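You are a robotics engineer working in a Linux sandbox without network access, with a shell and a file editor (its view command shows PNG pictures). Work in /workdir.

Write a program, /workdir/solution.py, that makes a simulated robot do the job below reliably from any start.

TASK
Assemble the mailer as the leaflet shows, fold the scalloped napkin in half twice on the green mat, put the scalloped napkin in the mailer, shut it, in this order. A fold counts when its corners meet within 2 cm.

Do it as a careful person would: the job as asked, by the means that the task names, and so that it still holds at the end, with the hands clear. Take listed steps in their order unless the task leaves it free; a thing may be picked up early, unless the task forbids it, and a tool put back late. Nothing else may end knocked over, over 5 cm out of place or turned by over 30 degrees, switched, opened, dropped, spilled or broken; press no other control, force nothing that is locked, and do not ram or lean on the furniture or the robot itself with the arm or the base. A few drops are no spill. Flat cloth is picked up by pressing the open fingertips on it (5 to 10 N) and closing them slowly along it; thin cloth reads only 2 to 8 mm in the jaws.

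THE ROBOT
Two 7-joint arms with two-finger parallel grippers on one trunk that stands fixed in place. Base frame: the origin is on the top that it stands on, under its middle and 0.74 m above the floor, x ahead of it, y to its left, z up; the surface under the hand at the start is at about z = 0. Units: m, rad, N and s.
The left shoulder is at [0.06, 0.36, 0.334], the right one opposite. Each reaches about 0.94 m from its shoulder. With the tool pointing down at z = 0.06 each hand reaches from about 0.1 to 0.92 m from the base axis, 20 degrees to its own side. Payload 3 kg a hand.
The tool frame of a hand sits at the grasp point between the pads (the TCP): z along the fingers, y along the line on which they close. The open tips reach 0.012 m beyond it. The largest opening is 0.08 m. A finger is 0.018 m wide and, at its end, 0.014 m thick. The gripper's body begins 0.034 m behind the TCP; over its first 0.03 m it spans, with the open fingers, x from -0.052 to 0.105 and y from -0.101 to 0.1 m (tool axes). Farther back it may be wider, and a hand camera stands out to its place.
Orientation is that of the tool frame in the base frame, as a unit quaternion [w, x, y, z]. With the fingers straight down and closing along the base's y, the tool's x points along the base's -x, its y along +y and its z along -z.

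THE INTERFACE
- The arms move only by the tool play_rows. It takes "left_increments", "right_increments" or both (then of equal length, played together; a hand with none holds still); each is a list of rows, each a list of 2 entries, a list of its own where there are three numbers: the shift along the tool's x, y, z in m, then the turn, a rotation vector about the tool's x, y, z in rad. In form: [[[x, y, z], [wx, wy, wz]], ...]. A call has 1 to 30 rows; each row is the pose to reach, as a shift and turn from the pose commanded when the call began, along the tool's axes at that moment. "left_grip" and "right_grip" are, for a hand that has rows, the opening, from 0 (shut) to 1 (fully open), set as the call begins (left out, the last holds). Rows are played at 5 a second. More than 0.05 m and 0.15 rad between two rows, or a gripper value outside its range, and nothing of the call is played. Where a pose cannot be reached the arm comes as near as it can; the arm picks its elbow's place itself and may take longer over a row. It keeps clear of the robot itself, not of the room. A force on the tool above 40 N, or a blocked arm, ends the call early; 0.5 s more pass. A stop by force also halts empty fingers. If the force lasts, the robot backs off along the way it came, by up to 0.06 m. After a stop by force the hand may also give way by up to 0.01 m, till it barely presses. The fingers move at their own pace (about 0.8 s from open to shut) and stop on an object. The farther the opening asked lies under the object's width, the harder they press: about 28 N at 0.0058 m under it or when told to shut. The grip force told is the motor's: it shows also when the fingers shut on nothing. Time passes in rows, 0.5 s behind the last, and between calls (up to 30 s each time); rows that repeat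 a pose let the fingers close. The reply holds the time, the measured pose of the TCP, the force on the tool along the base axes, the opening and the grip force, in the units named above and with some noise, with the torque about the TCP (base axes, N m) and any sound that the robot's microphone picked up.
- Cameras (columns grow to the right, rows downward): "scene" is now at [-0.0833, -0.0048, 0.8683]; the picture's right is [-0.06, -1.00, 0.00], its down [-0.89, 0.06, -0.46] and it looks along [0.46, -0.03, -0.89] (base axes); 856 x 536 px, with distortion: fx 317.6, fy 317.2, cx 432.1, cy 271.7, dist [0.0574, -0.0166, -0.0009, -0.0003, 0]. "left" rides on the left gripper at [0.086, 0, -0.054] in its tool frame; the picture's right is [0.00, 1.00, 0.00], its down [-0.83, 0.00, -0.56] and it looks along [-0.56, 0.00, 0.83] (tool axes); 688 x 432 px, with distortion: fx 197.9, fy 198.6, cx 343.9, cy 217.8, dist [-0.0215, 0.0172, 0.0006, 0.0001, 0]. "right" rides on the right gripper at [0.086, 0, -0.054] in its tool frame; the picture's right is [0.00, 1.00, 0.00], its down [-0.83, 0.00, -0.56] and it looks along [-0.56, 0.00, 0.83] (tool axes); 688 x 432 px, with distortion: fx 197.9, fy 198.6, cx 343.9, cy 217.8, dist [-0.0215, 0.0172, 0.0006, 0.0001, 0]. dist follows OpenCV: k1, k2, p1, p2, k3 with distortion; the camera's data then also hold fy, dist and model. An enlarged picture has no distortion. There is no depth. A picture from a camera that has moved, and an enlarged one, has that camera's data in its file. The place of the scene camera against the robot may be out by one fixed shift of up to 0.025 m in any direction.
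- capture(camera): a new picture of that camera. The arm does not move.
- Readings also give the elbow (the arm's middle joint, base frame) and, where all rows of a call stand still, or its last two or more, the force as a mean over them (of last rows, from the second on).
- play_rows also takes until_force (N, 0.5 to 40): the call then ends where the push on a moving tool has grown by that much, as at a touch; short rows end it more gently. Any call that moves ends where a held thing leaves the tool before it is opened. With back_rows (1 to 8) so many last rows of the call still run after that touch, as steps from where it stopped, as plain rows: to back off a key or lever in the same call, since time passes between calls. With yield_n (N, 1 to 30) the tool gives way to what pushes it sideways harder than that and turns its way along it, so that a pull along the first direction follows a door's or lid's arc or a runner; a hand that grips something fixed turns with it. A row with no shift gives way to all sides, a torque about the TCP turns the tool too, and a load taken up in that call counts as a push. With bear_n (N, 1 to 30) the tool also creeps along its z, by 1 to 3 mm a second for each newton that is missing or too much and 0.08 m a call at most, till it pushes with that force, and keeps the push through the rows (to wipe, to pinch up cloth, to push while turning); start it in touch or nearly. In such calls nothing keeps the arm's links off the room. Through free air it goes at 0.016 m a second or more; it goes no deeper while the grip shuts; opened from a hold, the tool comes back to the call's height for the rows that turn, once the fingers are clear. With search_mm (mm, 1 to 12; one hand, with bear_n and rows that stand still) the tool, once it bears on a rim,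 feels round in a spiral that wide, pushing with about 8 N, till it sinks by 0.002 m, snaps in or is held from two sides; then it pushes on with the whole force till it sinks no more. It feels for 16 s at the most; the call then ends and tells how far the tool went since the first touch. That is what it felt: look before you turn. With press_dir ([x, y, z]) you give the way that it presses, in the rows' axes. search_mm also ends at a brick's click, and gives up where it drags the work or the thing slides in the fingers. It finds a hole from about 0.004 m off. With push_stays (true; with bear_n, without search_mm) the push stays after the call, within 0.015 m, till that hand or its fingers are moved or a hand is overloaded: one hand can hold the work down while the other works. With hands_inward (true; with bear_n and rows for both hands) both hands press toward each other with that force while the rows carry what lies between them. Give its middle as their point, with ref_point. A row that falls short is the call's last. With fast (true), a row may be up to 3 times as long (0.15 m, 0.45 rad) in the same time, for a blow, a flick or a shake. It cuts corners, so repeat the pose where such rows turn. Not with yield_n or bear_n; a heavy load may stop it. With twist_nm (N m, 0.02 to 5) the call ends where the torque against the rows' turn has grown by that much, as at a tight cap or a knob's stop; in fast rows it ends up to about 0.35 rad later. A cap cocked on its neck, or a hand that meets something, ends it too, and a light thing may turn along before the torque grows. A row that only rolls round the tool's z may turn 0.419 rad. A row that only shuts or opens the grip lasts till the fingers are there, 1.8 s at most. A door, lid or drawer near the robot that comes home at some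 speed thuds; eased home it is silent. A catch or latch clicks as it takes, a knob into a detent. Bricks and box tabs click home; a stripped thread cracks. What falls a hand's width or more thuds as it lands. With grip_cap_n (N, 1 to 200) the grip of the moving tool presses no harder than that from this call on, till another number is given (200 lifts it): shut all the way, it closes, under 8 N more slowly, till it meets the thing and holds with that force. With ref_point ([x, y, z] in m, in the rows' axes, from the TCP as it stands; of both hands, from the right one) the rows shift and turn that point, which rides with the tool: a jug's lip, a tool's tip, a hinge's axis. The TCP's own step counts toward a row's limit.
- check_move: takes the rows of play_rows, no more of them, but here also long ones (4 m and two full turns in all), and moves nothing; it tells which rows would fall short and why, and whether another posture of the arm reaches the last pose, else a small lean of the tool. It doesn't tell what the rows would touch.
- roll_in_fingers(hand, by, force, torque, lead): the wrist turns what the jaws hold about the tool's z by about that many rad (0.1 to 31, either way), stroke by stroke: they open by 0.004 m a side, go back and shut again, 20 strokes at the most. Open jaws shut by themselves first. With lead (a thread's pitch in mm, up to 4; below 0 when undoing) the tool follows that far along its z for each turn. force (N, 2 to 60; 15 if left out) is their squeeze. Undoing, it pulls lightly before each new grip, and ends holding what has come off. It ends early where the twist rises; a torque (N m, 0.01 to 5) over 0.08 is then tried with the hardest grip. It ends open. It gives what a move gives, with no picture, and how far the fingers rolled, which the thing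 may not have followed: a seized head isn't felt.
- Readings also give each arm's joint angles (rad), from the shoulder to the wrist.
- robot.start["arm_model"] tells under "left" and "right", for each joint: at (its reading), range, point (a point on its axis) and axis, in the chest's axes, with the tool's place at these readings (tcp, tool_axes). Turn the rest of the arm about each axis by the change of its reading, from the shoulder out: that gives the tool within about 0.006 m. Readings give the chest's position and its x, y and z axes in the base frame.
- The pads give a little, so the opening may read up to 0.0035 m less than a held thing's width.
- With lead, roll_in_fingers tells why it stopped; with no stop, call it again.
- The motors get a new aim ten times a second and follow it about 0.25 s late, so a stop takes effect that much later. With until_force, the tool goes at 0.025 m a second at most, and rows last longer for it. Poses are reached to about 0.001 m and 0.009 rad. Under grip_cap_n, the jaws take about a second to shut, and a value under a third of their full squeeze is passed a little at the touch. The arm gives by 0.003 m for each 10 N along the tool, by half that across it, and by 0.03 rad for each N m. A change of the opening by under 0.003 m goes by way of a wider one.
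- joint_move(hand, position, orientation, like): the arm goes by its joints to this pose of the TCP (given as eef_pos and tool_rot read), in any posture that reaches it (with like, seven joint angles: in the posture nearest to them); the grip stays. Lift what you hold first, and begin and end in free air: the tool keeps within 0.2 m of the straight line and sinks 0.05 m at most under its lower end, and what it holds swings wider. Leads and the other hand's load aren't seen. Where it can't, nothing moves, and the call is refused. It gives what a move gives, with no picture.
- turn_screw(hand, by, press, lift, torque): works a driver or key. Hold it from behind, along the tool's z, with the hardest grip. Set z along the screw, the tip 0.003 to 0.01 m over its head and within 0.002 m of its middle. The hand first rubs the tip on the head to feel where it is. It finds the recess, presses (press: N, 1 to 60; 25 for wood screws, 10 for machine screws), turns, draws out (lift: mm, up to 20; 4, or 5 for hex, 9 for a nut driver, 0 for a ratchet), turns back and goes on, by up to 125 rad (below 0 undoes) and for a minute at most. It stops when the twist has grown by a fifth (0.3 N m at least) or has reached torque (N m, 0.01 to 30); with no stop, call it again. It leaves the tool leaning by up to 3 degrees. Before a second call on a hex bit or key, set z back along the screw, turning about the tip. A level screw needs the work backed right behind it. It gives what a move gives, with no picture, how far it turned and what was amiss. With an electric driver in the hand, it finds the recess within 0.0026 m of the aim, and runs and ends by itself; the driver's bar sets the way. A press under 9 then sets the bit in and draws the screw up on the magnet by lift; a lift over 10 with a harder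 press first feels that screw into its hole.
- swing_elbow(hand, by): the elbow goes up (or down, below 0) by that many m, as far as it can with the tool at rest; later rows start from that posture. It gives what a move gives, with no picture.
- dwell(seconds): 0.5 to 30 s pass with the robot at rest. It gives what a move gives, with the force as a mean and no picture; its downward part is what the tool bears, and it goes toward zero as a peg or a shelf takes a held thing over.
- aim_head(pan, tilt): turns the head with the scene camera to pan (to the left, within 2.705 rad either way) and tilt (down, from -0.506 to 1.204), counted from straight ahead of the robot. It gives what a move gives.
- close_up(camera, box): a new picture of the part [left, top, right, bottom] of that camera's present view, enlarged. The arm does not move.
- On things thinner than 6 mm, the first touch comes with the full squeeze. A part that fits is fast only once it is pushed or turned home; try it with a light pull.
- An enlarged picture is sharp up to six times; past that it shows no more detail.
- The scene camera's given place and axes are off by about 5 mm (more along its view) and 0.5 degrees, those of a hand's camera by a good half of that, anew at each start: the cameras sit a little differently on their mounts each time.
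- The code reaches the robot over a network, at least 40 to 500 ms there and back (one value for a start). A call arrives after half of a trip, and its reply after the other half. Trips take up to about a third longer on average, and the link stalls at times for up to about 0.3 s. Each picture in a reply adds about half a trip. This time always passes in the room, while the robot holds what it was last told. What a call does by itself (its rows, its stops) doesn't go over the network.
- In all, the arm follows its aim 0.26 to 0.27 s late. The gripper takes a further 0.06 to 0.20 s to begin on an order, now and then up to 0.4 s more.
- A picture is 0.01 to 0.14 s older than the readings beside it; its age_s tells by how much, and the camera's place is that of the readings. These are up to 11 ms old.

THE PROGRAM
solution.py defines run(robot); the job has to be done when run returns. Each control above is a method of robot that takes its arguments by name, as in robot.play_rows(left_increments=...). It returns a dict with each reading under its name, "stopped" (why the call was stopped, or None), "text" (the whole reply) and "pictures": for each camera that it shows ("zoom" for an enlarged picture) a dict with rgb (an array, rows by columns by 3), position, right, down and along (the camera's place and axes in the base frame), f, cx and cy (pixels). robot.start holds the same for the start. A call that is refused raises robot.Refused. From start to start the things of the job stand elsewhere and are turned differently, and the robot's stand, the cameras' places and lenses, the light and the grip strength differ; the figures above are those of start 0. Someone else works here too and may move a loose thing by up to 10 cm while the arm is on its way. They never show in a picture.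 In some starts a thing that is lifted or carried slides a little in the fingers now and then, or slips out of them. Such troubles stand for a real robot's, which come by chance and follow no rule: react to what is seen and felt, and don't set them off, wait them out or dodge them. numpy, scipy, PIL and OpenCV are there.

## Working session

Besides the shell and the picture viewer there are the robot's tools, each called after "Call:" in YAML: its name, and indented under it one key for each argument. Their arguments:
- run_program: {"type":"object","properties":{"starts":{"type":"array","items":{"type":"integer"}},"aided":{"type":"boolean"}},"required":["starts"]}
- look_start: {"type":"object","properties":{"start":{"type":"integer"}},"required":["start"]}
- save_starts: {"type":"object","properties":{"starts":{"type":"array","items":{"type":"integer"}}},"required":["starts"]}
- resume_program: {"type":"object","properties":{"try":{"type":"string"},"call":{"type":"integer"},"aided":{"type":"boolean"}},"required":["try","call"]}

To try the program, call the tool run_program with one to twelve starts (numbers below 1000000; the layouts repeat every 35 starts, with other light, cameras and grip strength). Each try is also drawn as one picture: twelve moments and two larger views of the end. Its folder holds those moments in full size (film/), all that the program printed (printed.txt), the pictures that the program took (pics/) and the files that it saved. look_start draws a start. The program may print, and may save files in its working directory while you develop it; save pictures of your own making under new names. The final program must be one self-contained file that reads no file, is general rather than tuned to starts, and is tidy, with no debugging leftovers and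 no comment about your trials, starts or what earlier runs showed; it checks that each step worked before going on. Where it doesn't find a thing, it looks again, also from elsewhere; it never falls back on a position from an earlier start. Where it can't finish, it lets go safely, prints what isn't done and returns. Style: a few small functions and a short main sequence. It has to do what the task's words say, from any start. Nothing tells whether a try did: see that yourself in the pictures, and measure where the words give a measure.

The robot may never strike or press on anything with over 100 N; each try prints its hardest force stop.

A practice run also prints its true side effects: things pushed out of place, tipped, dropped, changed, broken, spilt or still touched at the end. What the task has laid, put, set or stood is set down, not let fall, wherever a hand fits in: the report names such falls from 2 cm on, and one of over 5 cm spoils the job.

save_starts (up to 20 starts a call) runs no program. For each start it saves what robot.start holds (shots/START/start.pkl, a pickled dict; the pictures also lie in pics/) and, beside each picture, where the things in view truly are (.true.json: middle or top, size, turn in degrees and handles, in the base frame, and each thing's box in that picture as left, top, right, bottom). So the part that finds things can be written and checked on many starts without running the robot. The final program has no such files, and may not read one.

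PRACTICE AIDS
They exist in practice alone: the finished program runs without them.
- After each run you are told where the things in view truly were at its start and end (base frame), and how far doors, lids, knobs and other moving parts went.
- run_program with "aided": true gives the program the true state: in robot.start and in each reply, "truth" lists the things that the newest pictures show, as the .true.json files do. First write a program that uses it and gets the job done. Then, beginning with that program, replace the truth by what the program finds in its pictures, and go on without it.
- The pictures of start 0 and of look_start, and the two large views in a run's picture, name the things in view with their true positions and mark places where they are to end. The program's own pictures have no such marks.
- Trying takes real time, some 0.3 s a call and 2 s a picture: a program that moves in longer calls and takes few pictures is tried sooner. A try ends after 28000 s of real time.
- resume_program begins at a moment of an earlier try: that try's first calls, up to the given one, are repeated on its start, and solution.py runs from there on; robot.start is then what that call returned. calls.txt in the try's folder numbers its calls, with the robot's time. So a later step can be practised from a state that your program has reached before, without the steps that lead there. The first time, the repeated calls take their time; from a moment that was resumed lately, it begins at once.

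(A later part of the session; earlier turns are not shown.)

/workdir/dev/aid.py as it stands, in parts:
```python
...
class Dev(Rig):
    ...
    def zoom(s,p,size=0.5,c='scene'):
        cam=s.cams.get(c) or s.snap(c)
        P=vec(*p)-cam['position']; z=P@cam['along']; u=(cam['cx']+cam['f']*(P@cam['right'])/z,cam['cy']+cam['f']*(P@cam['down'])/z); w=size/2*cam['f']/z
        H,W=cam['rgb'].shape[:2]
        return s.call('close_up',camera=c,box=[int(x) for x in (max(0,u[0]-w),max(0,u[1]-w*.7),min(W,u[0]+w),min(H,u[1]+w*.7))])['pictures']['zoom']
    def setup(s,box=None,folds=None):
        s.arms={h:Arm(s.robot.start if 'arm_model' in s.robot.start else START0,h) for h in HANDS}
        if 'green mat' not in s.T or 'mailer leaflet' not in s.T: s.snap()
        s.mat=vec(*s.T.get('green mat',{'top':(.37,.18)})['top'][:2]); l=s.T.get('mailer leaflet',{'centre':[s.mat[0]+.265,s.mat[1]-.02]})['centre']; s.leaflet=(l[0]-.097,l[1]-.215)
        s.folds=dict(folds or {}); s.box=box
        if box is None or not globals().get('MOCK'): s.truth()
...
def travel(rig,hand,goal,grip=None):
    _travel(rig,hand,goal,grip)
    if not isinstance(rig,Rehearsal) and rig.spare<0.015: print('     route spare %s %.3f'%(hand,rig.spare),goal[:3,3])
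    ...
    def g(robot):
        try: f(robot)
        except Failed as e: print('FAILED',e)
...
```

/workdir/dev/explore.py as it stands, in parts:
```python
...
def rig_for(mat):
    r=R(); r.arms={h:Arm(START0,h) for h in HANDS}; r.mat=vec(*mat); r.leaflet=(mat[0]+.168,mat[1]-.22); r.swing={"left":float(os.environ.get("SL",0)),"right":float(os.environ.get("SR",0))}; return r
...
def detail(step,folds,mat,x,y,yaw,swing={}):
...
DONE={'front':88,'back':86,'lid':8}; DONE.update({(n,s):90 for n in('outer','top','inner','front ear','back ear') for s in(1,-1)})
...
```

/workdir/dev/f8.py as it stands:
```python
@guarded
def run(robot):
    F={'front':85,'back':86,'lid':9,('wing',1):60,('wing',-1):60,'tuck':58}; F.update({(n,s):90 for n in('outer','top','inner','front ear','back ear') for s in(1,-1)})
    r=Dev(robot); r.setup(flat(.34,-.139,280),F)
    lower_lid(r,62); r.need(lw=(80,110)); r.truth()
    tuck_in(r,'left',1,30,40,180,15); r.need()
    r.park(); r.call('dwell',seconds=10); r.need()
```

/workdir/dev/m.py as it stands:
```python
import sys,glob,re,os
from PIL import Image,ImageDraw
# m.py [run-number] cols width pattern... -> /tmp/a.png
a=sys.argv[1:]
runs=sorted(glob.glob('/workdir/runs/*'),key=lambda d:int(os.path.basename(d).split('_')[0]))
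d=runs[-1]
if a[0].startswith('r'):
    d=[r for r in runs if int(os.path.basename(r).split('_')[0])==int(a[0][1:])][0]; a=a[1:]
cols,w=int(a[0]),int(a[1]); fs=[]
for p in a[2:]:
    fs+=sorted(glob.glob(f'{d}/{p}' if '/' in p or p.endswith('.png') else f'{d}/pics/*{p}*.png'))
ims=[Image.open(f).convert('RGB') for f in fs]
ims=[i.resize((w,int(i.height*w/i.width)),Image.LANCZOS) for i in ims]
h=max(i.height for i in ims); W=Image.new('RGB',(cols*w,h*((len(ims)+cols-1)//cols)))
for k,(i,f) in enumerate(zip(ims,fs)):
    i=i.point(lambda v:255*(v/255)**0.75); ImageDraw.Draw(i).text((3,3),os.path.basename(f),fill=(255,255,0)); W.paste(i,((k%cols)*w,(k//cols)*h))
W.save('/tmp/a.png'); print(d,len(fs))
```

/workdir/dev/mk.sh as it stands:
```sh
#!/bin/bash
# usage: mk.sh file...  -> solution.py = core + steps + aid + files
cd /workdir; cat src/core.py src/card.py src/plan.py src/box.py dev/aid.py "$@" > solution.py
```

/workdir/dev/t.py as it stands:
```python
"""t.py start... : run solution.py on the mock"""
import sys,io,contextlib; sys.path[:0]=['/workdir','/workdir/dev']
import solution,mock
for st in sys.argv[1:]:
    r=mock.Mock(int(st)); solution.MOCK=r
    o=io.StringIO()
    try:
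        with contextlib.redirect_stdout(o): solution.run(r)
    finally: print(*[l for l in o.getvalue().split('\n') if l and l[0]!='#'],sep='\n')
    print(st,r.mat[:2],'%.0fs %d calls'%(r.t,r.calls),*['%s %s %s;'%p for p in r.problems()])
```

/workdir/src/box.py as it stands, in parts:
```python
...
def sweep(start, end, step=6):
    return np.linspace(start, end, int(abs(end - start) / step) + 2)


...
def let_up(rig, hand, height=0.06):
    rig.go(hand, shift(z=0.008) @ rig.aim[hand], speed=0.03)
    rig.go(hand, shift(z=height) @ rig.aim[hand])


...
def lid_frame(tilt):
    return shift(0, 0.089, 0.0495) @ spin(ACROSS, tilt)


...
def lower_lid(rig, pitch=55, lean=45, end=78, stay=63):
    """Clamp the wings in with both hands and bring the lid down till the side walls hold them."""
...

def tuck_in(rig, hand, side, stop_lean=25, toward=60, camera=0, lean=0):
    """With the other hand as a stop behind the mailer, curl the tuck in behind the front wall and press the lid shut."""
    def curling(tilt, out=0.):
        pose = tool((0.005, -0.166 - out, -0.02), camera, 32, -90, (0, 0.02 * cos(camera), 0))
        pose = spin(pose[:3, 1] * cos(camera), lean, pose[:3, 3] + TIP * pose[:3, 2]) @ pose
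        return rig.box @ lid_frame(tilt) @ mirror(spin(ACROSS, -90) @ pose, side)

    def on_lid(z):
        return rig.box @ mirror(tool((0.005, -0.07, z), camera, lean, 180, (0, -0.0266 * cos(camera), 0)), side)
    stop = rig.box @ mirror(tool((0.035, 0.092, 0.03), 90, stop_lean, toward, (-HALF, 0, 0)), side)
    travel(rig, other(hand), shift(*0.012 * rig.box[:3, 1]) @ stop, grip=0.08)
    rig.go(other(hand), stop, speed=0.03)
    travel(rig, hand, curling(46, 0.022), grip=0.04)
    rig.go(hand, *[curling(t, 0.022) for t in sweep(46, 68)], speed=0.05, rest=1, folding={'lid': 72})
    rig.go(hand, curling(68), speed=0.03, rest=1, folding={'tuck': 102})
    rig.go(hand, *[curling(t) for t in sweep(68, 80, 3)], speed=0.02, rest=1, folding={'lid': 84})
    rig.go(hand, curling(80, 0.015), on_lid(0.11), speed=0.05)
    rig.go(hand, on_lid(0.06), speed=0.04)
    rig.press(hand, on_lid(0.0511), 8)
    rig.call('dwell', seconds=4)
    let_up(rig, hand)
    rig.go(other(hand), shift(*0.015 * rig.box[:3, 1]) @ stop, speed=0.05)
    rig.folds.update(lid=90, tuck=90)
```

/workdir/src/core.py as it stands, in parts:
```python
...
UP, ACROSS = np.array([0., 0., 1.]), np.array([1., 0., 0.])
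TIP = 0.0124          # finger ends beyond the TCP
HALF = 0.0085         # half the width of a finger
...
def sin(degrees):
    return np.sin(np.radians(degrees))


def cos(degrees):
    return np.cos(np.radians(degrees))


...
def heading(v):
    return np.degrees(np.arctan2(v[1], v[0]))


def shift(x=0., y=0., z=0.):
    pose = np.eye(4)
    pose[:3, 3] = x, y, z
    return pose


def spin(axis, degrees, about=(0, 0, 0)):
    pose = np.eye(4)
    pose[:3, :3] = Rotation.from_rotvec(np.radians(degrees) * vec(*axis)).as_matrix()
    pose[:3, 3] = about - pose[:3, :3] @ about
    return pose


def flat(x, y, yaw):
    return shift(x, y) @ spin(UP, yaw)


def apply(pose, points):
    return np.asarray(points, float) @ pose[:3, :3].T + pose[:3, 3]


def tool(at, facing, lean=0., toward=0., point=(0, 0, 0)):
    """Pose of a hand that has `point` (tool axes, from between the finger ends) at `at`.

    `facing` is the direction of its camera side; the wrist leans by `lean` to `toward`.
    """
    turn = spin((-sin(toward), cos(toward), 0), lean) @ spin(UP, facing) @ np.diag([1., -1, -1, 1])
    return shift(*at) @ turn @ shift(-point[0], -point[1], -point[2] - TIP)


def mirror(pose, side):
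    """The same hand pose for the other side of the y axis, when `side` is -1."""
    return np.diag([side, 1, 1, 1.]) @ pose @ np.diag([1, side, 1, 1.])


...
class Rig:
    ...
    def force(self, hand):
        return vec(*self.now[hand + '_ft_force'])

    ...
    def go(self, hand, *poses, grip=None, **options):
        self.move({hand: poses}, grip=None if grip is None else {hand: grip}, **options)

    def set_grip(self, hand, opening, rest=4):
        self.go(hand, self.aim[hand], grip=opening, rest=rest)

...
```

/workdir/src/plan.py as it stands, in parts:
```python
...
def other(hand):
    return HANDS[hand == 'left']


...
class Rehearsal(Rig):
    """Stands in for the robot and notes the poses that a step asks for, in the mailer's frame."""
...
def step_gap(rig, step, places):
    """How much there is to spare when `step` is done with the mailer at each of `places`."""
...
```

```bash
cd /workdir; cat > /tmp/e.py <<'E'
import sys; sys.path[:0]=['/workdir','/workdir/dev']
from explore import *
G=dict(DONE); G.update({('wing',1):90,('wing',-1):90,'tuck':58,'lid':60})
detail(lambda g:tuck_in(g,'left',1,30,40,180,15),G,(.37,.18),.34,-.32,279)
r=rig_for((.37,.18)); r.folds=G; out=[]
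P=np.array([flat(.34,-.14,279),flat(.34,-.14,270),flat(.38,-.14,270),flat(.34,-.18,270)])
for v in itertools.product(((25,60),(30,40),(35,30),(35,60),(28,15)),(0,180),(15,22,28)):
    sp=step_gap(r,lambda g:tuck_in(g,'left',1,*v[0],*v[1:]),P); out.append((sp.mean(),v,np.round(sp*1000)))
for o in sorted(out,key=lambda o:-o[0])[:10]: print(*o[1:])
E
time python3 /tmp/e.py
```

```text
0 r tip[ 34 112  27] miss 0 j7 0.25 lid body 25 room body 97
1 l tip[  5 -41 162] miss 0 j4 0.76 lid cam 54 room body 217 arms body/j6 17
2 l tip[  5 -67 120] miss 0 j4 0.65 lid cam 35 room body 252 arms body/j6 58
3 l tip[  5 -57  78] miss 0 j6 0.62 lid cam 21 room body 249 arms body/fore 77
4 l tip[  5 -97 110] miss 0 j4 0.64 lid cam 68 room body 268 arms body/fore 81
5 l tip[  5 -97  60] miss 0 j6 0.65 lid cam 21 room body 250 arms body/body 90
6 l tip[  5 -97 115] miss 0 j4 0.64 lid cam 72 room body 270 arms body/fore 79
((35, 30), 0, 28) [54. 60. 57. 57.]
((35, 60), 0, 28) [54. 60. 57. 57.]
((35, 60), 180, 22) [48. 58. 58. 58.]
((35, 30), 0, 15) [53. 53. 54. 53.]
((30, 40), 0, 28) [50. 52. 52. 53.]
((35, 30), 180, 22) [48. 52. 52. 52.]
((35, 30), 180, 15) [46. 46. 47. 46.]
((30, 40), 0, 15) [40. 40. 41. 40.]
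((30, 40), 180, 22) [39. 39. 40. 39.]
((35, 60), 0, 15) [33. 45. 39. 39.]
real	0m2.348s
user	0m2.506s
sys	0m0.036s
```

```bash
cd /workdir; python3 - <<'E'
s=open('src/core.py').read()
s=s.replace('''def tool(at, facing, lean=0., toward=0., point=(0, 0, 0)):''','''def tool(at, facing, lean=0., toward=0., point=(0, 0, 0), nod=0.):''')
s=s.replace('''the wrist leans by `lean` to `toward`.
    """
    turn = spin((-sin(toward), cos(toward), 0), lean) @ spin(UP, facing) @ np.diag([1., -1, -1, 1])
    return shift(*at) @ turn @ shift(-point[0], -point[1], -point[2] - TIP)''','''the wrist leans by `nod` that way and by `lean` to `toward`.
    """
    turn = spin((-sin(toward), cos(toward), 0), lean) @ spin(UP, facing) @ spin((0, 1, 0), nod)
    return shift(*at) @ turn @ np.diag([1., -1, -1, 1]) @ shift(-point[0], -point[1], -point[2] - TIP)''')
open('src/core.py','w').write(s)
s=open('src/box.py').read()
a=s.index("def tuck_in"); b=s.index("    travel(rig, other(hand), shift(*0.012")
s=s[:a]+'''def tuck_in(rig, hand, side, stop_lean=30, stop_nod=18, lean=15):
    """With the other hand as a stop behind the mailer, curl the tuck in behind the front wall and press the lid shut."""
    def curling(tilt, out=0.):
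        pose = tool((0.012, -0.166 - out, -0.018), 180, 32, -90, (0, -0.02, 0), lean)
        return rig.box @ lid_frame(tilt) @ mirror(spin(ACROSS, -90) @ pose, side)

    def on_lid(z):
        return rig.box @ mirror(tool((0.005, -0.07, z), 180, 0, 0, (HALF, 0.0266, 0), lean), side)
    stop = rig.box @ mirror(tool((0.02, 0.092, 0.029), 90, stop_lean, 0, (-HALF, 0, 0), stop_nod), side)
'''+s[b:].replace("@ stop, grip=0.08)","@ stop, grip=0.04)").replace("curling(46, 0.022)","curling(50, 0.022)").replace("sweep(46, 68)","sweep(50, 68)")
open('src/box.py','w').write(s)
E
sed -i "s/tuck_in(r,'left',1,30,40,180,15)/tuck_in(r,'left',1)/" dev/f8.py; dev/mk.sh dev/f8.py; timeout 500 python3 dev/t.py 12 2>&1 | tail -5; python3 - <<'E'
import sys; sys.path[:0]=['/workdir','/workdir/dev']
from explore import *
G=dict(DONE); G.update({('wing',1):90,('wing',-1):90,'tuck':58,'lid':60})
t=Rehearsal(G); tuck_in(t,'left',1)
for h,P,_,_ in t.moments: print(h,[np.round(apply(P,(0,y,TIP))*1000) for y in(-.02,.02)],np.round(P[:3,2],2))
E
```

```text
12 [0.37 0.18] 91s 34 calls travel:9 arms body/bulge 0.01; travel:10 l joint4 0.048; travel:10 arms body/bulge 0.01; both:1 l reach -0.01; both:1 l pole 0.017; both:1 l joint5 0.02; tuck_in:12 arms body/bulge 0.01;
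right [array([  1., 112.,  37.]), array([ 36., 112.,  17.])] [-0.48 -0.31 -0.82]
left [array([ 12., -67., 157.]), array([ 12., -27., 151.])] [ 0.26 -0.13 -0.96]
left [array([ 12., -87., 117.]), array([ 12., -47., 121.])] [ 0.26  0.09 -0.96]
left [array([ 12., -76.,  75.]), array([ 12., -38.,  86.])] [ 0.26  0.29 -0.92]
left [array([  13., -117.,  112.]), array([ 13., -77., 112.])] [ 0.26 -0.   -0.97]
left [array([  13., -117.,   62.]), array([ 13., -77.,  62.])] [ 0.26 -0.   -0.97]
left [array([  13., -117.,  117.]), array([ 13., -77., 117.])] [ 0.26 -0.   -0.97]
```

```bash
cd /workdir; sed -i "s/stop_nod=18, lean=15/stop_nod=18, lean=21/" src/box.py; dev/mk.sh dev/f8.py; timeout 500 python3 dev/t.py 12 2>&1 | tail -5
```

```text
12 [0.37 0.18] 91s 34 calls travel:9 arms body/bulge 0.015; travel:10 l joint4 0.048; travel:10 arms body/bulge 0.014; both:1 l reach -0.01; both:1 l pole 0.017; both:1 l joint5 0.02; tuck_in:12 arms body/bulge 0.014; tuck_in:15 l pole 0.008;
```

Call:
resume_program:
  try: "048_start12"
  call: 322
  aided: true

```text
start 12: the program ran to its end; ended at 882 s after 41 calls; force stops 0; side effects: none; picture: runs/051_start12/film.png
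truly, at the start (base frame, m): mailer middle [0.408, -0.252, 0.002], turned 174.0 degrees; scalloped napkin middle [0.366, 0.179, 0.003], its own corners [[0.237, 0.301, 0.004], [0.243, 0.056, 0.004], [0.49, 0.061, 0.004], [0.484, 0.305, 0.004]], 100% lying open; green mat top [0.37, 0.18, 0.003], turned -90.0 degrees; mailer inside top [0.408, -0.256, 0.003], turned 174.0 degrees; mailer leaflet middle [0.639, 0.206, 0.133], turned -88.0 degrees; mailer left outer wall middle [0.53, -0.265, 0.002], turned to 0.0 degrees (shut 90.0, open 0.0); mailer back wall middle [0.396, -0.362, 0.002], turned to -0.0 degrees (shut 90.0, open 0.0); mailer left wall top middle [0.557, -0.269, 0.002], turned to 0.0 degrees (shut 90.0, open 0.0); mailer front wall middle [0.421, -0.142, 0.002], turned to 0.0 degrees (shut 90.0, open 0.0); mailer left back ear middle [0.529, -0.375, 0.002], turned to 0.0 degrees (shut 90.0, open 0.0); mailer left inner wall middle [0.584, -0.271, 0.002], turned to 0.0 degrees (shut 90.0, open 0.0); mailer left front ear middle [0.553, -0.158, 0.002], turned to -0.0 degrees (shut 90.0, open 0.0); mailer right outer wall middle [0.287, -0.238, 0.002], turned to 0.0 degrees (shut 90.0, open 0.0); mailer right wall top middle [0.259, -0.235, 0.002], turned to 0.0 degrees (shut 90.0, open 0.0); mailer right back ear middle [0.263, -0.346, 0.002], turned to 0.0 degrees (shut 90.0, open 0.0); mailer right front ear middle [0.287, -0.128, 0.002], turned to -0.0 degrees (shut 90.0, open 0.0)
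truly, at the end (base frame, m): mailer middle [0.343, -0.139, 0.002], turned -81.0 degrees; scalloped napkin middle [0.366, 0.179, 0.003], its own corners [[0.237, 0.301, 0.004], [0.243, 0.056, 0.004], [0.49, 0.061, 0.004], [0.484, 0.305, 0.004]], 100% lying open; green mat top [0.37, 0.18, 0.003], turned -90.0 degrees; mailer inside top [0.347, -0.138, 0.003], turned -81.0 degrees; mailer left wall top middle [0.328, -0.045, 0.05], turned to 81.3 degrees (shut 90.0, open 0.0); mailer leaflet middle [0.639, 0.206, 0.133], turned -88.0 degrees; mailer left outer wall middle [0.327, -0.042, 0.026], turned to 89.5 degrees (shut 90.0, open 0.0); teal hemmed napkin middle [0.294, 0.486, 0.002], its own corners [[0.229, 0.543, 0.001], [0.228, 0.538, 0.002], [0.233, 0.539, 0.003], [0.234, 0.541, 0.003]], 27% lying open; mailer left inner wall middle [0.329, -0.049, 0.027], turned to 97.7 degrees (shut 90.0, open 0.0); seal block middle [0.465, 0.475, 0.025], turned -90.0 degrees; mailer left lid wing middle [0.327, -0.053, 0.03], turned to 88.6 degrees (shut 90.0, open 0.0); mailer left front ear middle [0.279, -0.053, 0.028], turned to 89.8 degrees (shut 90.0, open 0.0); mailer right wall top middle [0.357, -0.233, 0.05], turned to 79.3 degrees (shut 90.0, open 0.0); mailer right outer wall middle [0.358, -0.236, 0.026], turned to 89.5 degrees (shut 90.0, open 0.0); mailer right back ear middle [0.405, -0.225, 0.026], turned to 89.7 degrees (shut 90.0, open 0.0); mailer right lid wing middle [0.354, -0.226, 0.03], turned to 88.6 degrees (shut 90.0, open 0.0)
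truly, parts that move: mailer left outer wall turns from 90 (shut) to 0 (open) degrees: 0 at the start, 0 to 89.5 on the way, 89.5 at the end; mailer back wall turns from 90 (shut) to 0 (open) degrees: -0 at the start, -0 to 88 on the way, 88 at the end; mailer left wall top turns from 90 (shut) to 0 (open) degrees: 0 at the start, 0 to 81.3 on the way, 81.3 at the end; mailer front wall turns from 90 (shut) to 0 (open) degrees: 0 at the start, 0 to 84.9 on the way, 84.9 at the end; mailer left back ear turns from 90 (shut) to 0 (open) degrees: 0 at the start, 0 to 89.7 on the way, 89.7 at the end; mailer left inner wall turns from 90 (shut) to 0 (open) degrees: 0 at the start, 0 to 97.8 on the way, 97.7 at the end; mailer left front ear turns from 90 (shut) to 0 (open) degrees: -0 at the start, -0 to 89.8 on the way, 89.8 at the end; mailer right outer wall turns from 90 (shut) to 0 (open) degrees: 0 at the start, 0 to 89.5 on the way, 89.5 at the end
#2 779s travel:7 M=(340,-139,2,-80,0) F=85 B=86 lfe=90 rfe=90 lbe=90 lo=90 lt=81 li=98 rt=79 ri=100 lid=8 lw=59 rw=61 tk=56 tilt=6 L[0,0,0] w0
#3 784s jm l dq 0.00 
#4 785s travel:10 L[0,0,0] w0
#5 787s travel:7 R[0,1,0] w0
#6 790s jm r dq 0.00 
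#7 791s travel:10 rbe=90 ro=90 R[0,0,0] w0
#8 794s both:1 lw=92 rw=93 L[-1,8,2] w0 R[1,-9,3] w0
#9 801s both:1 M=(342,-138,4,-81,2) lw=96 tilt=73 L[-2,7,-1] w0 R[2,-6,1] w0
     !! left hand out of reach, approached as far as the arm can: row 20 (row 20: joint 5 at its end (1 is at the shoulder); short by 0.006 m and 0.035 rad)
#10 807s lower_lid:16 M=(342,-138,4,-81,1) L[-2,8,0] w0 R[2,-9,2] w0
#11 809s both:1 M=(342,-137,4,-82,1) lid=62 tilt=58 L[-2,8,0] w0 R[1,-7,0] w0
#12 810s both:1 M=(342,-140,2,-81,0) lw=86 rw=87 tilt=56
#13 813s both:1 tilt=60
#14 813s check
#15 816s travel:7 R[0,0,1] w40
#16 819s jm r dq 0.01 
#17 820s travel:10 B=88 R[0,0,0] w40
#18 822s tuck_in:10
#19 824s travel:7 L[0,0,0] w40
#20 826s jm l dq 0.01 
#21 829s jm l dq 0.02 
#22 830s travel:10 L[0,0,0] w40
#23 833s tuck_in:12 M=(341,-139,2,-81,0) lid=70 tilt=68
#24 835s tuck_in:13 M=(346,-139,2,-81,0) tk=90 L[-6,-1,2] w41 R[6,1,-1] w40
#25 839s tuck_in:14 M=(345,-139,2,-81,0) lid=83 lw=88 tilt=81 L[-5,-1,1] w40 R[5,0,1] w40
#26 841s tuck_in:15 M=(342,-139,2,-81,0)
#27 843s tuck_in:16 lid=89 tk=88 tilt=87 R[-1,0,1] w40
#28 844s tuck_in:17 L[-1,1,1] w40
#29 846s tuck_in:17 M=(343,-139,2,-81,0) lid=93 rw=89 tk=86 tilt=91 L[-1,1,3] w40
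#30 851s tuck_in:18
#31 853s let_up:1
#32 854s let_up:2
#33 855s tuck_in:20
#34 855s check
#35 860s jm l dq 0.01 
#36 861s travel:10
#37 864s travel:7
#38 869s jm r dq 0.00 
#39 870s travel:10
#40 881s run:6
#41 881s check
```

```bash
cd /workdir
cp src/box.py dev/box_ok_051.py; python3 dev/m.py r51 2 640 'pics/*zoom.png'; cat dev/n1.py dev/n2.py
```

```text
/workdir/runs/051_start12 3
def pinch(rig, poses, opening=0.04, newtons=7):
    rig.move({h:[shift(z=0.001)@p] for h,p in poses.items()},speed=0.05,grip={h:opening for h in poses})
    rig.move({h:[rig.aim[h]] for h in poses},rest=6,bear_n=newtons)
    rig.move({h:[rig.aim[h]] for h in poses},rest=9,bear_n=newtons,grip={h:0 for h in poses})
def nap(r,tag):
    r.snap(); t=r.T['scalloped napkin']; print(tag,np.round((np.array(t['own_corners'])-[*r.mat,0])*1000).astype(int).tolist(),t.get('lies_open'),t['top_z']); return np.array(t['own_corners'])
def run(robot):
    import time
    r=Dev(robot); r.setup(); print('mat',r.mat,time.time()%10000)
    C=np.array(r.T['scalloped napkin']['own_corners']); m=C.mean(0)
    get=lambda sx,sy:C[np.argmax((C-m)@[sx,sy,0])]
    A={};B={}
    for h,s in(('left',1),('right',-1)):
        A[h]=get(1,s)+[-.015,-.012*s,0]; B[h]=get(-1,s)+[.015,-.012*s,0]; A[h][2]=B[h][2]=.004
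    for h in HANDS: travel(r,h,tool(A[h]+[0,0,.02],180),.04)
    pinch(r,{h:tool(A[h],180) for h in HANDS})
    lean={'left':np.interp(np.linalg.norm(B['left'][:2]-[.06,.36]),(.2,.33),(36,0)),'right':0}
    P={h:[tool(A[h]+(B[h]-A[h])*(1-cos(t))/2+UP*(.065*sin(t)+.006),180,lean[h]*min(t/130,1),0) for t in range(0,181,15)] for h in HANDS}
    r.move({h:p[:6] for h,p in P.items()},speed=.08); r.zoom(m,.45)
    r.move({h:p[6:] for h,p in P.items()},speed=.08,rest=1); print([(r.pose(h)-r.aim[h])[:3,3] for h in HANDS])
    r.move({h:[r.aim[h]] for h in HANDS},grip={h:.03 for h in HANDS},rest=3)
    r.move({h:[shift(.05,0,.08)@r.aim[h]] for h in HANDS},speed=.1)
    travel(r,'left',tool((.35,r.mat[1]+.3,.2),150))
    travel(r,'right',tool((.4,r.mat[1]-.3,.2),180))
    C=nap(r,'fold1'); r.zoom(m,.45); print(time.time()%10000)
def pinch(rig, poses, opening, newtons=6):
    rig.move({h:[shift(z=0.003)@p] for h,p in poses.items()},speed=0.05,grip={h:opening for h in poses})
    rig.move({h:[shift(z=-0.002)@p] for h,p in poses.items()},speed=0.01,rest=2)
    rig.move({h:[shift(z=-0.0004*np.clip(newtons-rig.force(h)[2],-6,6))@rig.aim[h]] for h in poses},rest=1)
    rig.move({h:[rig.aim[h]] for h in poses},rest=6,grip={h:0 for h in poses})
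def nap(r,tag):
    r.snap(); t=r.T['scalloped napkin']; print(tag,np.round((np.array(t['own_corners'])-[*r.mat,0])*1000).astype(int).tolist(),t.get('lies_open'),t['top_z']); return np.array(t['own_corners'])
def run(robot):
    r=Dev(robot); r.setup(); r.swing['left']=.15
    key=int(round(heading(r.box[:,0])%360))
    two,w,c={133:(0,.035,.005),161:(1,.035,.005),200:(1,.024,.002),233:(1,.05,.008)}[key]; print('variant',two,w,c)
    C=np.array(r.T['scalloped napkin']['own_corners']); m=C.mean(0)
    get=lambda sx,sy:C[np.argmax((C-m)@[sx,sy,0])]
    A={};B={}
    for h,t in((('left',.88),('right',.12)) if two else (('right',.5),)):
        A[h]=get(-1,1)*(1-t)+get(1,1)*t+[0,-c,0]; B[h]=get(-1,-1)*(1-t)+get(1,-1)*t+[0,w/2+.003,0]; A[h][2]=B[h][2]=.004
    if not two: travel(r,'left',tool((.35,r.mat[1]+.4,.2),150))
    for h in A: travel(r,h,tool(A[h]+[0,0,.02],180),w)
    pinch(r,{h:tool(A[h],180) for h in A},w)
    P={h:[tool(A[h]+(B[h]-A[h])*u+UP*z,180,l,-90) for u,z,l in((0,.01,0),(.06,.04,0),(.25,.075,5),(.5,.085,15),(.75,.06,22),(.92,.025,22),(1,.01,22))] for h in A}
    r.move({h:p[:3] for h,p in P.items()},speed=.08); r.call('close_up',camera='right',box=[224,150,464,330])
    r.move({h:p[3:] for h,p in P.items()},speed=.08,rest=1)
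    r.move({h:[r.aim[h]] for h in A},grip={h:.03 for h in A},rest=2)
    r.move({h:[shift(0,-.02,.02)@r.aim[h],shift(0,-.15,.12)@r.aim[h]] for h in A},speed=.15)
    if two: r.go('left',tool((.4,r.mat[1]+.25,.15),180))
    r.go('right',tool((.35,r.mat[1]-.35,.2),180))
    C=nap(r,'fold1'); r.zoom(m,.45)
```

View /tmp/a.png

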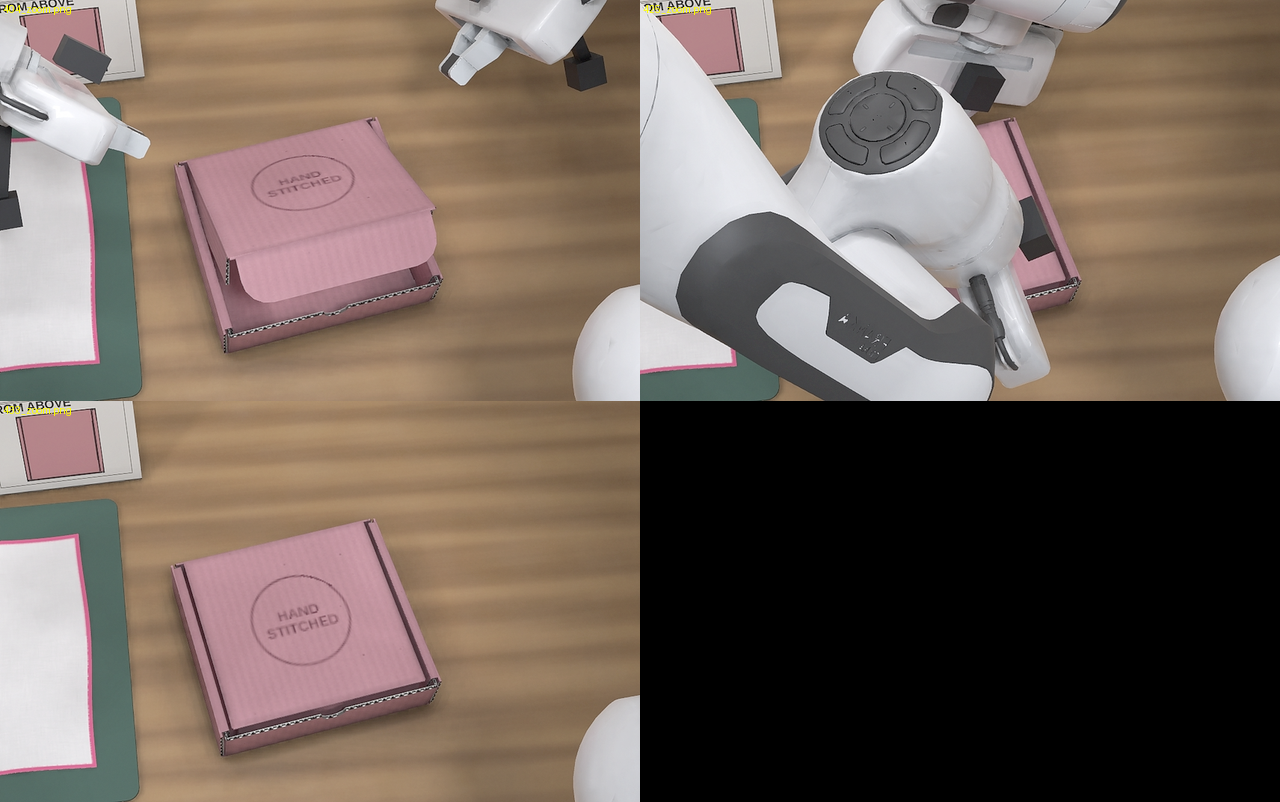

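```bash
cd /workdir; ls -d runs/038*; d=$(ls -d runs/038* | head -1); ls $d/pics; grep -h "fold1\|mat " runs/038*/printed.txt; python3 - <<'E'
import glob
from PIL import Image
fs=sorted(glob.glob('/workdir/runs/038*/pics/*zoom.png'))
print(fs)
W=Image.new('RGB',(1280,800))
for k,f in enumerate(fs[:4]):
    i=Image.open(f).convert('RGB'); W.paste(i.resize((640,400)),((k%2)*640,(k//2)*400))
W.save('/tmp/a.png')
E
python3 - <<'E'
import json,glob
for s in (0,5,9,14,22,30):
    T=json.load(open(glob.glob(f'/workdir/shots/{s}/pics/*scene.true.json')[0]))
    T=T if isinstance(T,list) else T['things']
    d={t['name']:t for t in T}
    n=d.get('scalloped napkin'); print(s,d['green mat'].get('top'),d['green mat'].get('yaw'),n and n['own_corners'])
E
```

```text
runs/038_start12
runs/038_start22
runs/038_start4
000_left.json
000_left.png
000_right.json
000_right.png
000_scene.json
000_scene.png
012_zoom.json
012_zoom.png
022_scene.json
022_scene.png
023_zoom.json
023_zoom.png
mat [0.37 0.18] 1068.2257816791534
fold1 [[-127, 124, 4], [-124, -120, 4], [-98, -110, 5], [-103, 110, 6]] 0.46 0.016
mat [0.37 0.28] 1068.0172362327576
mat [0.32 0.13] 1067.451729774475
['/workdir/runs/038_start12/pics/012_zoom.png', '/workdir/runs/038_start12/pics/023_zoom.png']
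0 [0.37, 0.08, 0.003] -90.0 [[0.237, 0.201, 0.004], [0.243, -0.044, 0.004], [0.49, -0.039, 0.004], [0.484, 0.205, 0.004]]
5 [0.37, 0.13, 0.003] -90.0 [[0.238, 0.25, 0.004], [0.243, 0.006, 0.004], [0.49, 0.01, 0.004], [0.484, 0.255, 0.004]]
9 [0.32, 0.13, 0.003] -90.0 [[0.187, 0.251, 0.004], [0.193, 0.006, 0.004], [0.44, 0.011, 0.004], [0.434, 0.255, 0.004]]
14 [0.37, 0.18, 0.003] -90.0 [[0.238, 0.3, 0.004], [0.243, 0.056, 0.004], [0.49, 0.06, 0.004], [0.484, 0.305, 0.004]]
22 [0.37, 0.28, 0.003] -90.0 [[0.237, 0.401, 0.004], [0.243, 0.156, 0.004], [0.49, 0.161, 0.004], [0.484, 0.405, 0.004]]
30 [0.37, 0.18, 0.003] -90.0 [[0.237, 0.301, 0.004], [0.243, 0.056, 0.004], [0.49, 0.061, 0.004], [0.484, 0.305, 0.004]]
```

View /tmp/a.png

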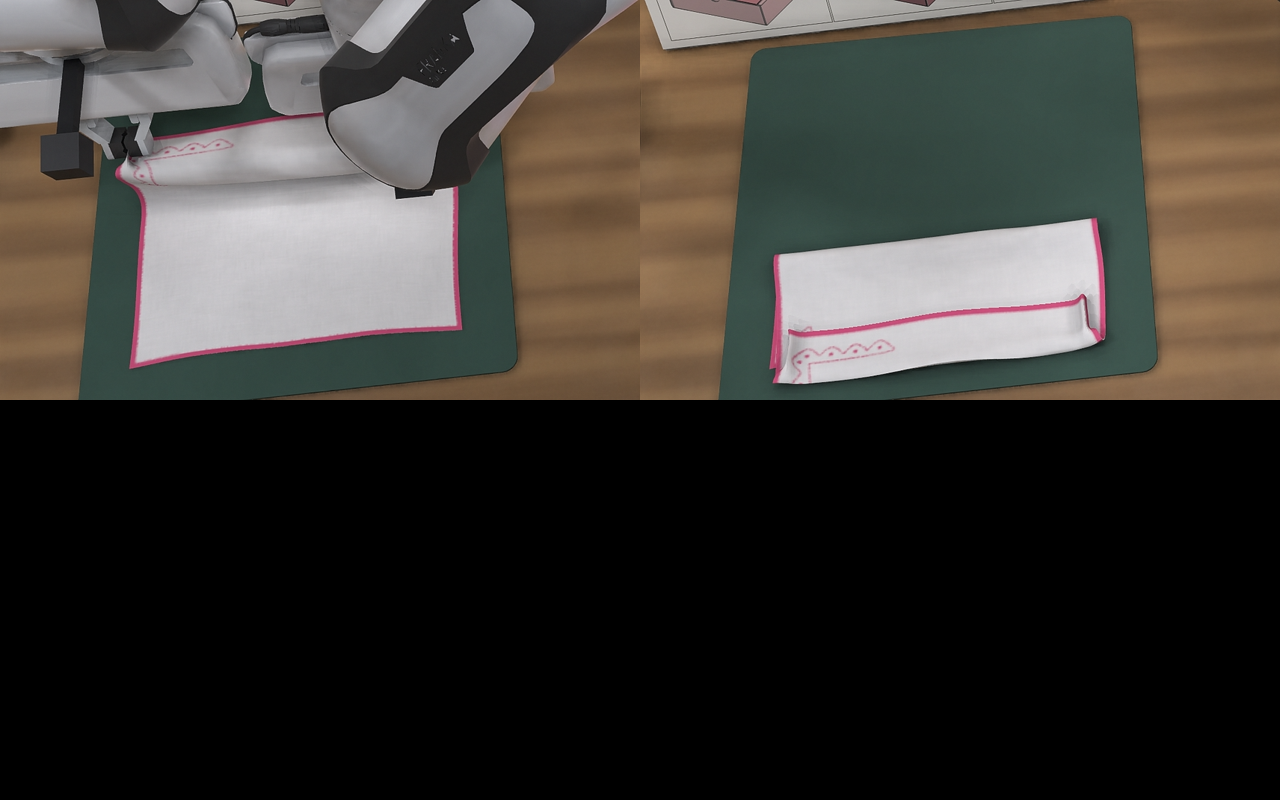

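```bash
cd /workdir; python3 - <<'E'
import json,glob
for s in range(35):
    T=json.load(open(glob.glob(f'/workdir/shots/{s}/pics/*scene.true.json')[0]))
    T=T if isinstance(T,list) else T['things']
    d={t['name']:t for t in T}; m=d.get('mailer'); g=d.get('green mat')
    print(s,g and g['top'][:2],m and (round(m['centre'][0],2),round(m['centre'][1]-g['top'][1],2),int(m['yaw'])%360),end='; ')
E
cat > dev/n3.py <<'E'
def touch(rig, hand, pose, opening, newtons):
    travel(rig,hand,shift(z=.02)@pose,opening)
    rig.go(hand,shift(z=.003)@pose,speed=.05)
    rig.go(hand,shift(z=-.001)@pose,speed=.01,rest=2)
    for _ in range(3):
        miss=newtons-rig.force(hand)[2]
        if abs(miss)<1.5: break
        rig.go(hand,shift(z=-.00035*np.clip(miss,-6,6))@rig.aim[hand],rest=2)
def nap(r,tag):
    travel(r,'right',tool((.42,r.mat[1]-.3,.2),190))
    r.zoom([*r.mat,0],.45); t=r.T['scalloped napkin']; print(tag,np.round((np.array(t['own_corners'])-[*r.mat,0])*1000).astype(int).tolist(),t.get('lies_open'),t['top_z']); return np.array(t['own_corners'])
def fold(r,A,B,facing,w,c,high,lean,iron,newtons=7,z0=.004):
    d=(B-A)*[1,1,0]; d/=np.linalg.norm(d); A=A+c*d; B=B-(w/2+c)*d; A[2]=z0; B[2]=z0+.003
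    touch(r,'right',tool(A,facing),w,newtons); r.set_grip('right',0,rest=6)
    P=[tool(A+(B-A)*u+UP*(z*high+.0133*sin(l*lean)),facing,l*lean,heading(d)) for u,z,l in((0,.1,0),(.06,.45,0),(.25,.87,.2),(.5,1,.6),(.75,.75,1),(.92,.3,1),(1,0,1))]
    r.go('right',*P[:4],speed=.08); r.zoom([*r.mat,.03],.45)
    r.go('right',*P[4:],speed=.08,rest=1)
    r.set_grip('right',.03,rest=2)
    r.go('right',*([shift(*(iron*d+.002*UP))@r.aim['right']] if iron else []),shift(*((iron+.015)*d+.04*UP))@r.aim['right'],speed=.06)
def run(robot):
    r=Dev(robot); r.verbose=True; r.setup()
    key=int(round(heading(r.box[:,0])%360))
    V=VAR.get(key,VAR[174]); print('variant',V)
    C=np.array(r.T['scalloped napkin']['own_corners'])
    get=lambda sx,sy:C[np.argmax((C-C.mean(0))@[sx,sy,0])]
    travel(r,'left',tool((.36,r.mat[1]+.36,.25),150))
    A=(get(-1,1)+get(-1,-1))/2+[.045,0,0]
    touch(r,'right',tool(A,180),.08,5); r.go('right',shift(-.04,0,0)@r.aim['right'],speed=.04,rest=1); let_up(r,'right')
    C=nap(r,'drag') if not globals().get('MOCK') else C+[-.04,0,0]
    A,B=(get(1,1)+get(-1,1))/2,(get(1,-1)+get(-1,-1))/2
    near,far=get(-1,-1),get(1,-1)
    fold(r,A,B,180,*V)
    nap(r,'fold1')
    A,B=far+[0,.06,0],near+[0,.06,0]
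    fold(r,A,B,270,V[0]+.005,V[1]+.002,V[2]*.9,0,.03,9,.005)
    nap(r,'fold2')
VAR={174:(.035,.005,.06,20,0),133:(.035,.005,.09,0,.04),161:(.03,.003,.12,20,.03),200:(.045,.005,.04,10,.04)}
E
dev/mk.sh dev/n3.py; timeout 500 python3 dev/t.py 12 9 22 0 2>&1 | grep -v "^drag\|^fold" | tail -12
```

```text
0 [0.37, 0.08] (0.41, -0.42, 133); 1 [0.37, 0.03] (0.31, -0.46, 114); 2 [0.37, 0.18] (0.33, -0.41, 70); 3 [0.37, 0.18] (0.3, -0.38, 82); 4 [0.32, 0.13] (0.27, -0.41, 204); 5 [0.37, 0.13] (0.29, -0.37, 181); 6 [0.32, 0.08] (0.26, -0.37, 84); 7 [0.32, 0.13] (0.35, -0.41, 118); 8 [0.37, 0.23] (0.39, -0.44, 87); 9 [0.32, 0.13] (0.34, -0.49, 120); 10 [0.37, 0.18] (0.39, -0.43, 137); 11 [0.32, 0.13] (0.26, -0.4, 79); 12 [0.37, 0.18] (0.41, -0.43, 174); 13 [0.32, 0.13] (0.35, -0.37, 221); 14 [0.37, 0.18] (0.3, -0.43, 250); 15 [0.37, 0.08] (0.43, -0.43, 233); 16 [0.37, 0.18] (0.4, -0.45, 135); 17 [0.32, 0.13] (0.34, -0.38, 145); 18 [0.37, 0.18] (0.34, -0.47, 156); 19 [0.37, 0.08] (0.26, -0.4, 233); 20 [0.32, 0.03] (0.29, -0.39, 273); 21 [0.37, 0.08] (0.24, -0.42, 161); 22 [0.37, 0.28] (0.24, -0.46, 216); 23 [0.37, 0.18] (0.26, -0.49, 238); 24 [0.37, 0.03] (0.26, -0.36, 204); 25 [0.37, 0.08] (0.3, -0.39, 200); 26 [0.32, 0.13] (0.45, -0.38, 131); 27 [0.37, 0.23] (0.34, -0.34, 179); 28 [0.37, 0.18] (0.28, -0.48, 225); 29 [0.37, 0.13] (0.34, -0.42, 144); 30 [0.37, 0.18] (0.28, -0.45, 94); 31 [0.37, 0.18] (0.26, -0.46, 161); 32 [0.37, 0.18] (0.27, -0.48, 223); 33 [0.37, 0.18] (0.23, -0.4, 292); 34 [0.32, 0.13] (0.46, -0.4, 118); variant (0.035, 0.005, 0.06, 20, 0)
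12 [0.37 0.18] 76s 42 calls
variant (0.035, 0.005, 0.06, 20, 0)
9 [0.32 0.13] 78s 43 calls travel:9 r pole 0.018; fold:7 r pole 0.018;
variant (0.035, 0.005, 0.06, 20, 0)
22 [0.37 0.28] 78s 42 calls travel:9 arms base/body 0.018; touch:2 r reach -0.002; touch:3 r reach -0.003; touch:7 r reach -0.004; touch:7 r leaflet 0.02; fold:2 r reach -0.004; fold:2 r leaflet 0.02; fold:7 arms base/body 0.018;
variant (0.035, 0.005, 0.09, 0, 0.04)
     route spare left 0.001 [0.36   0.44   0.2624]
0 [0.37 0.08] 80s 44 calls
```

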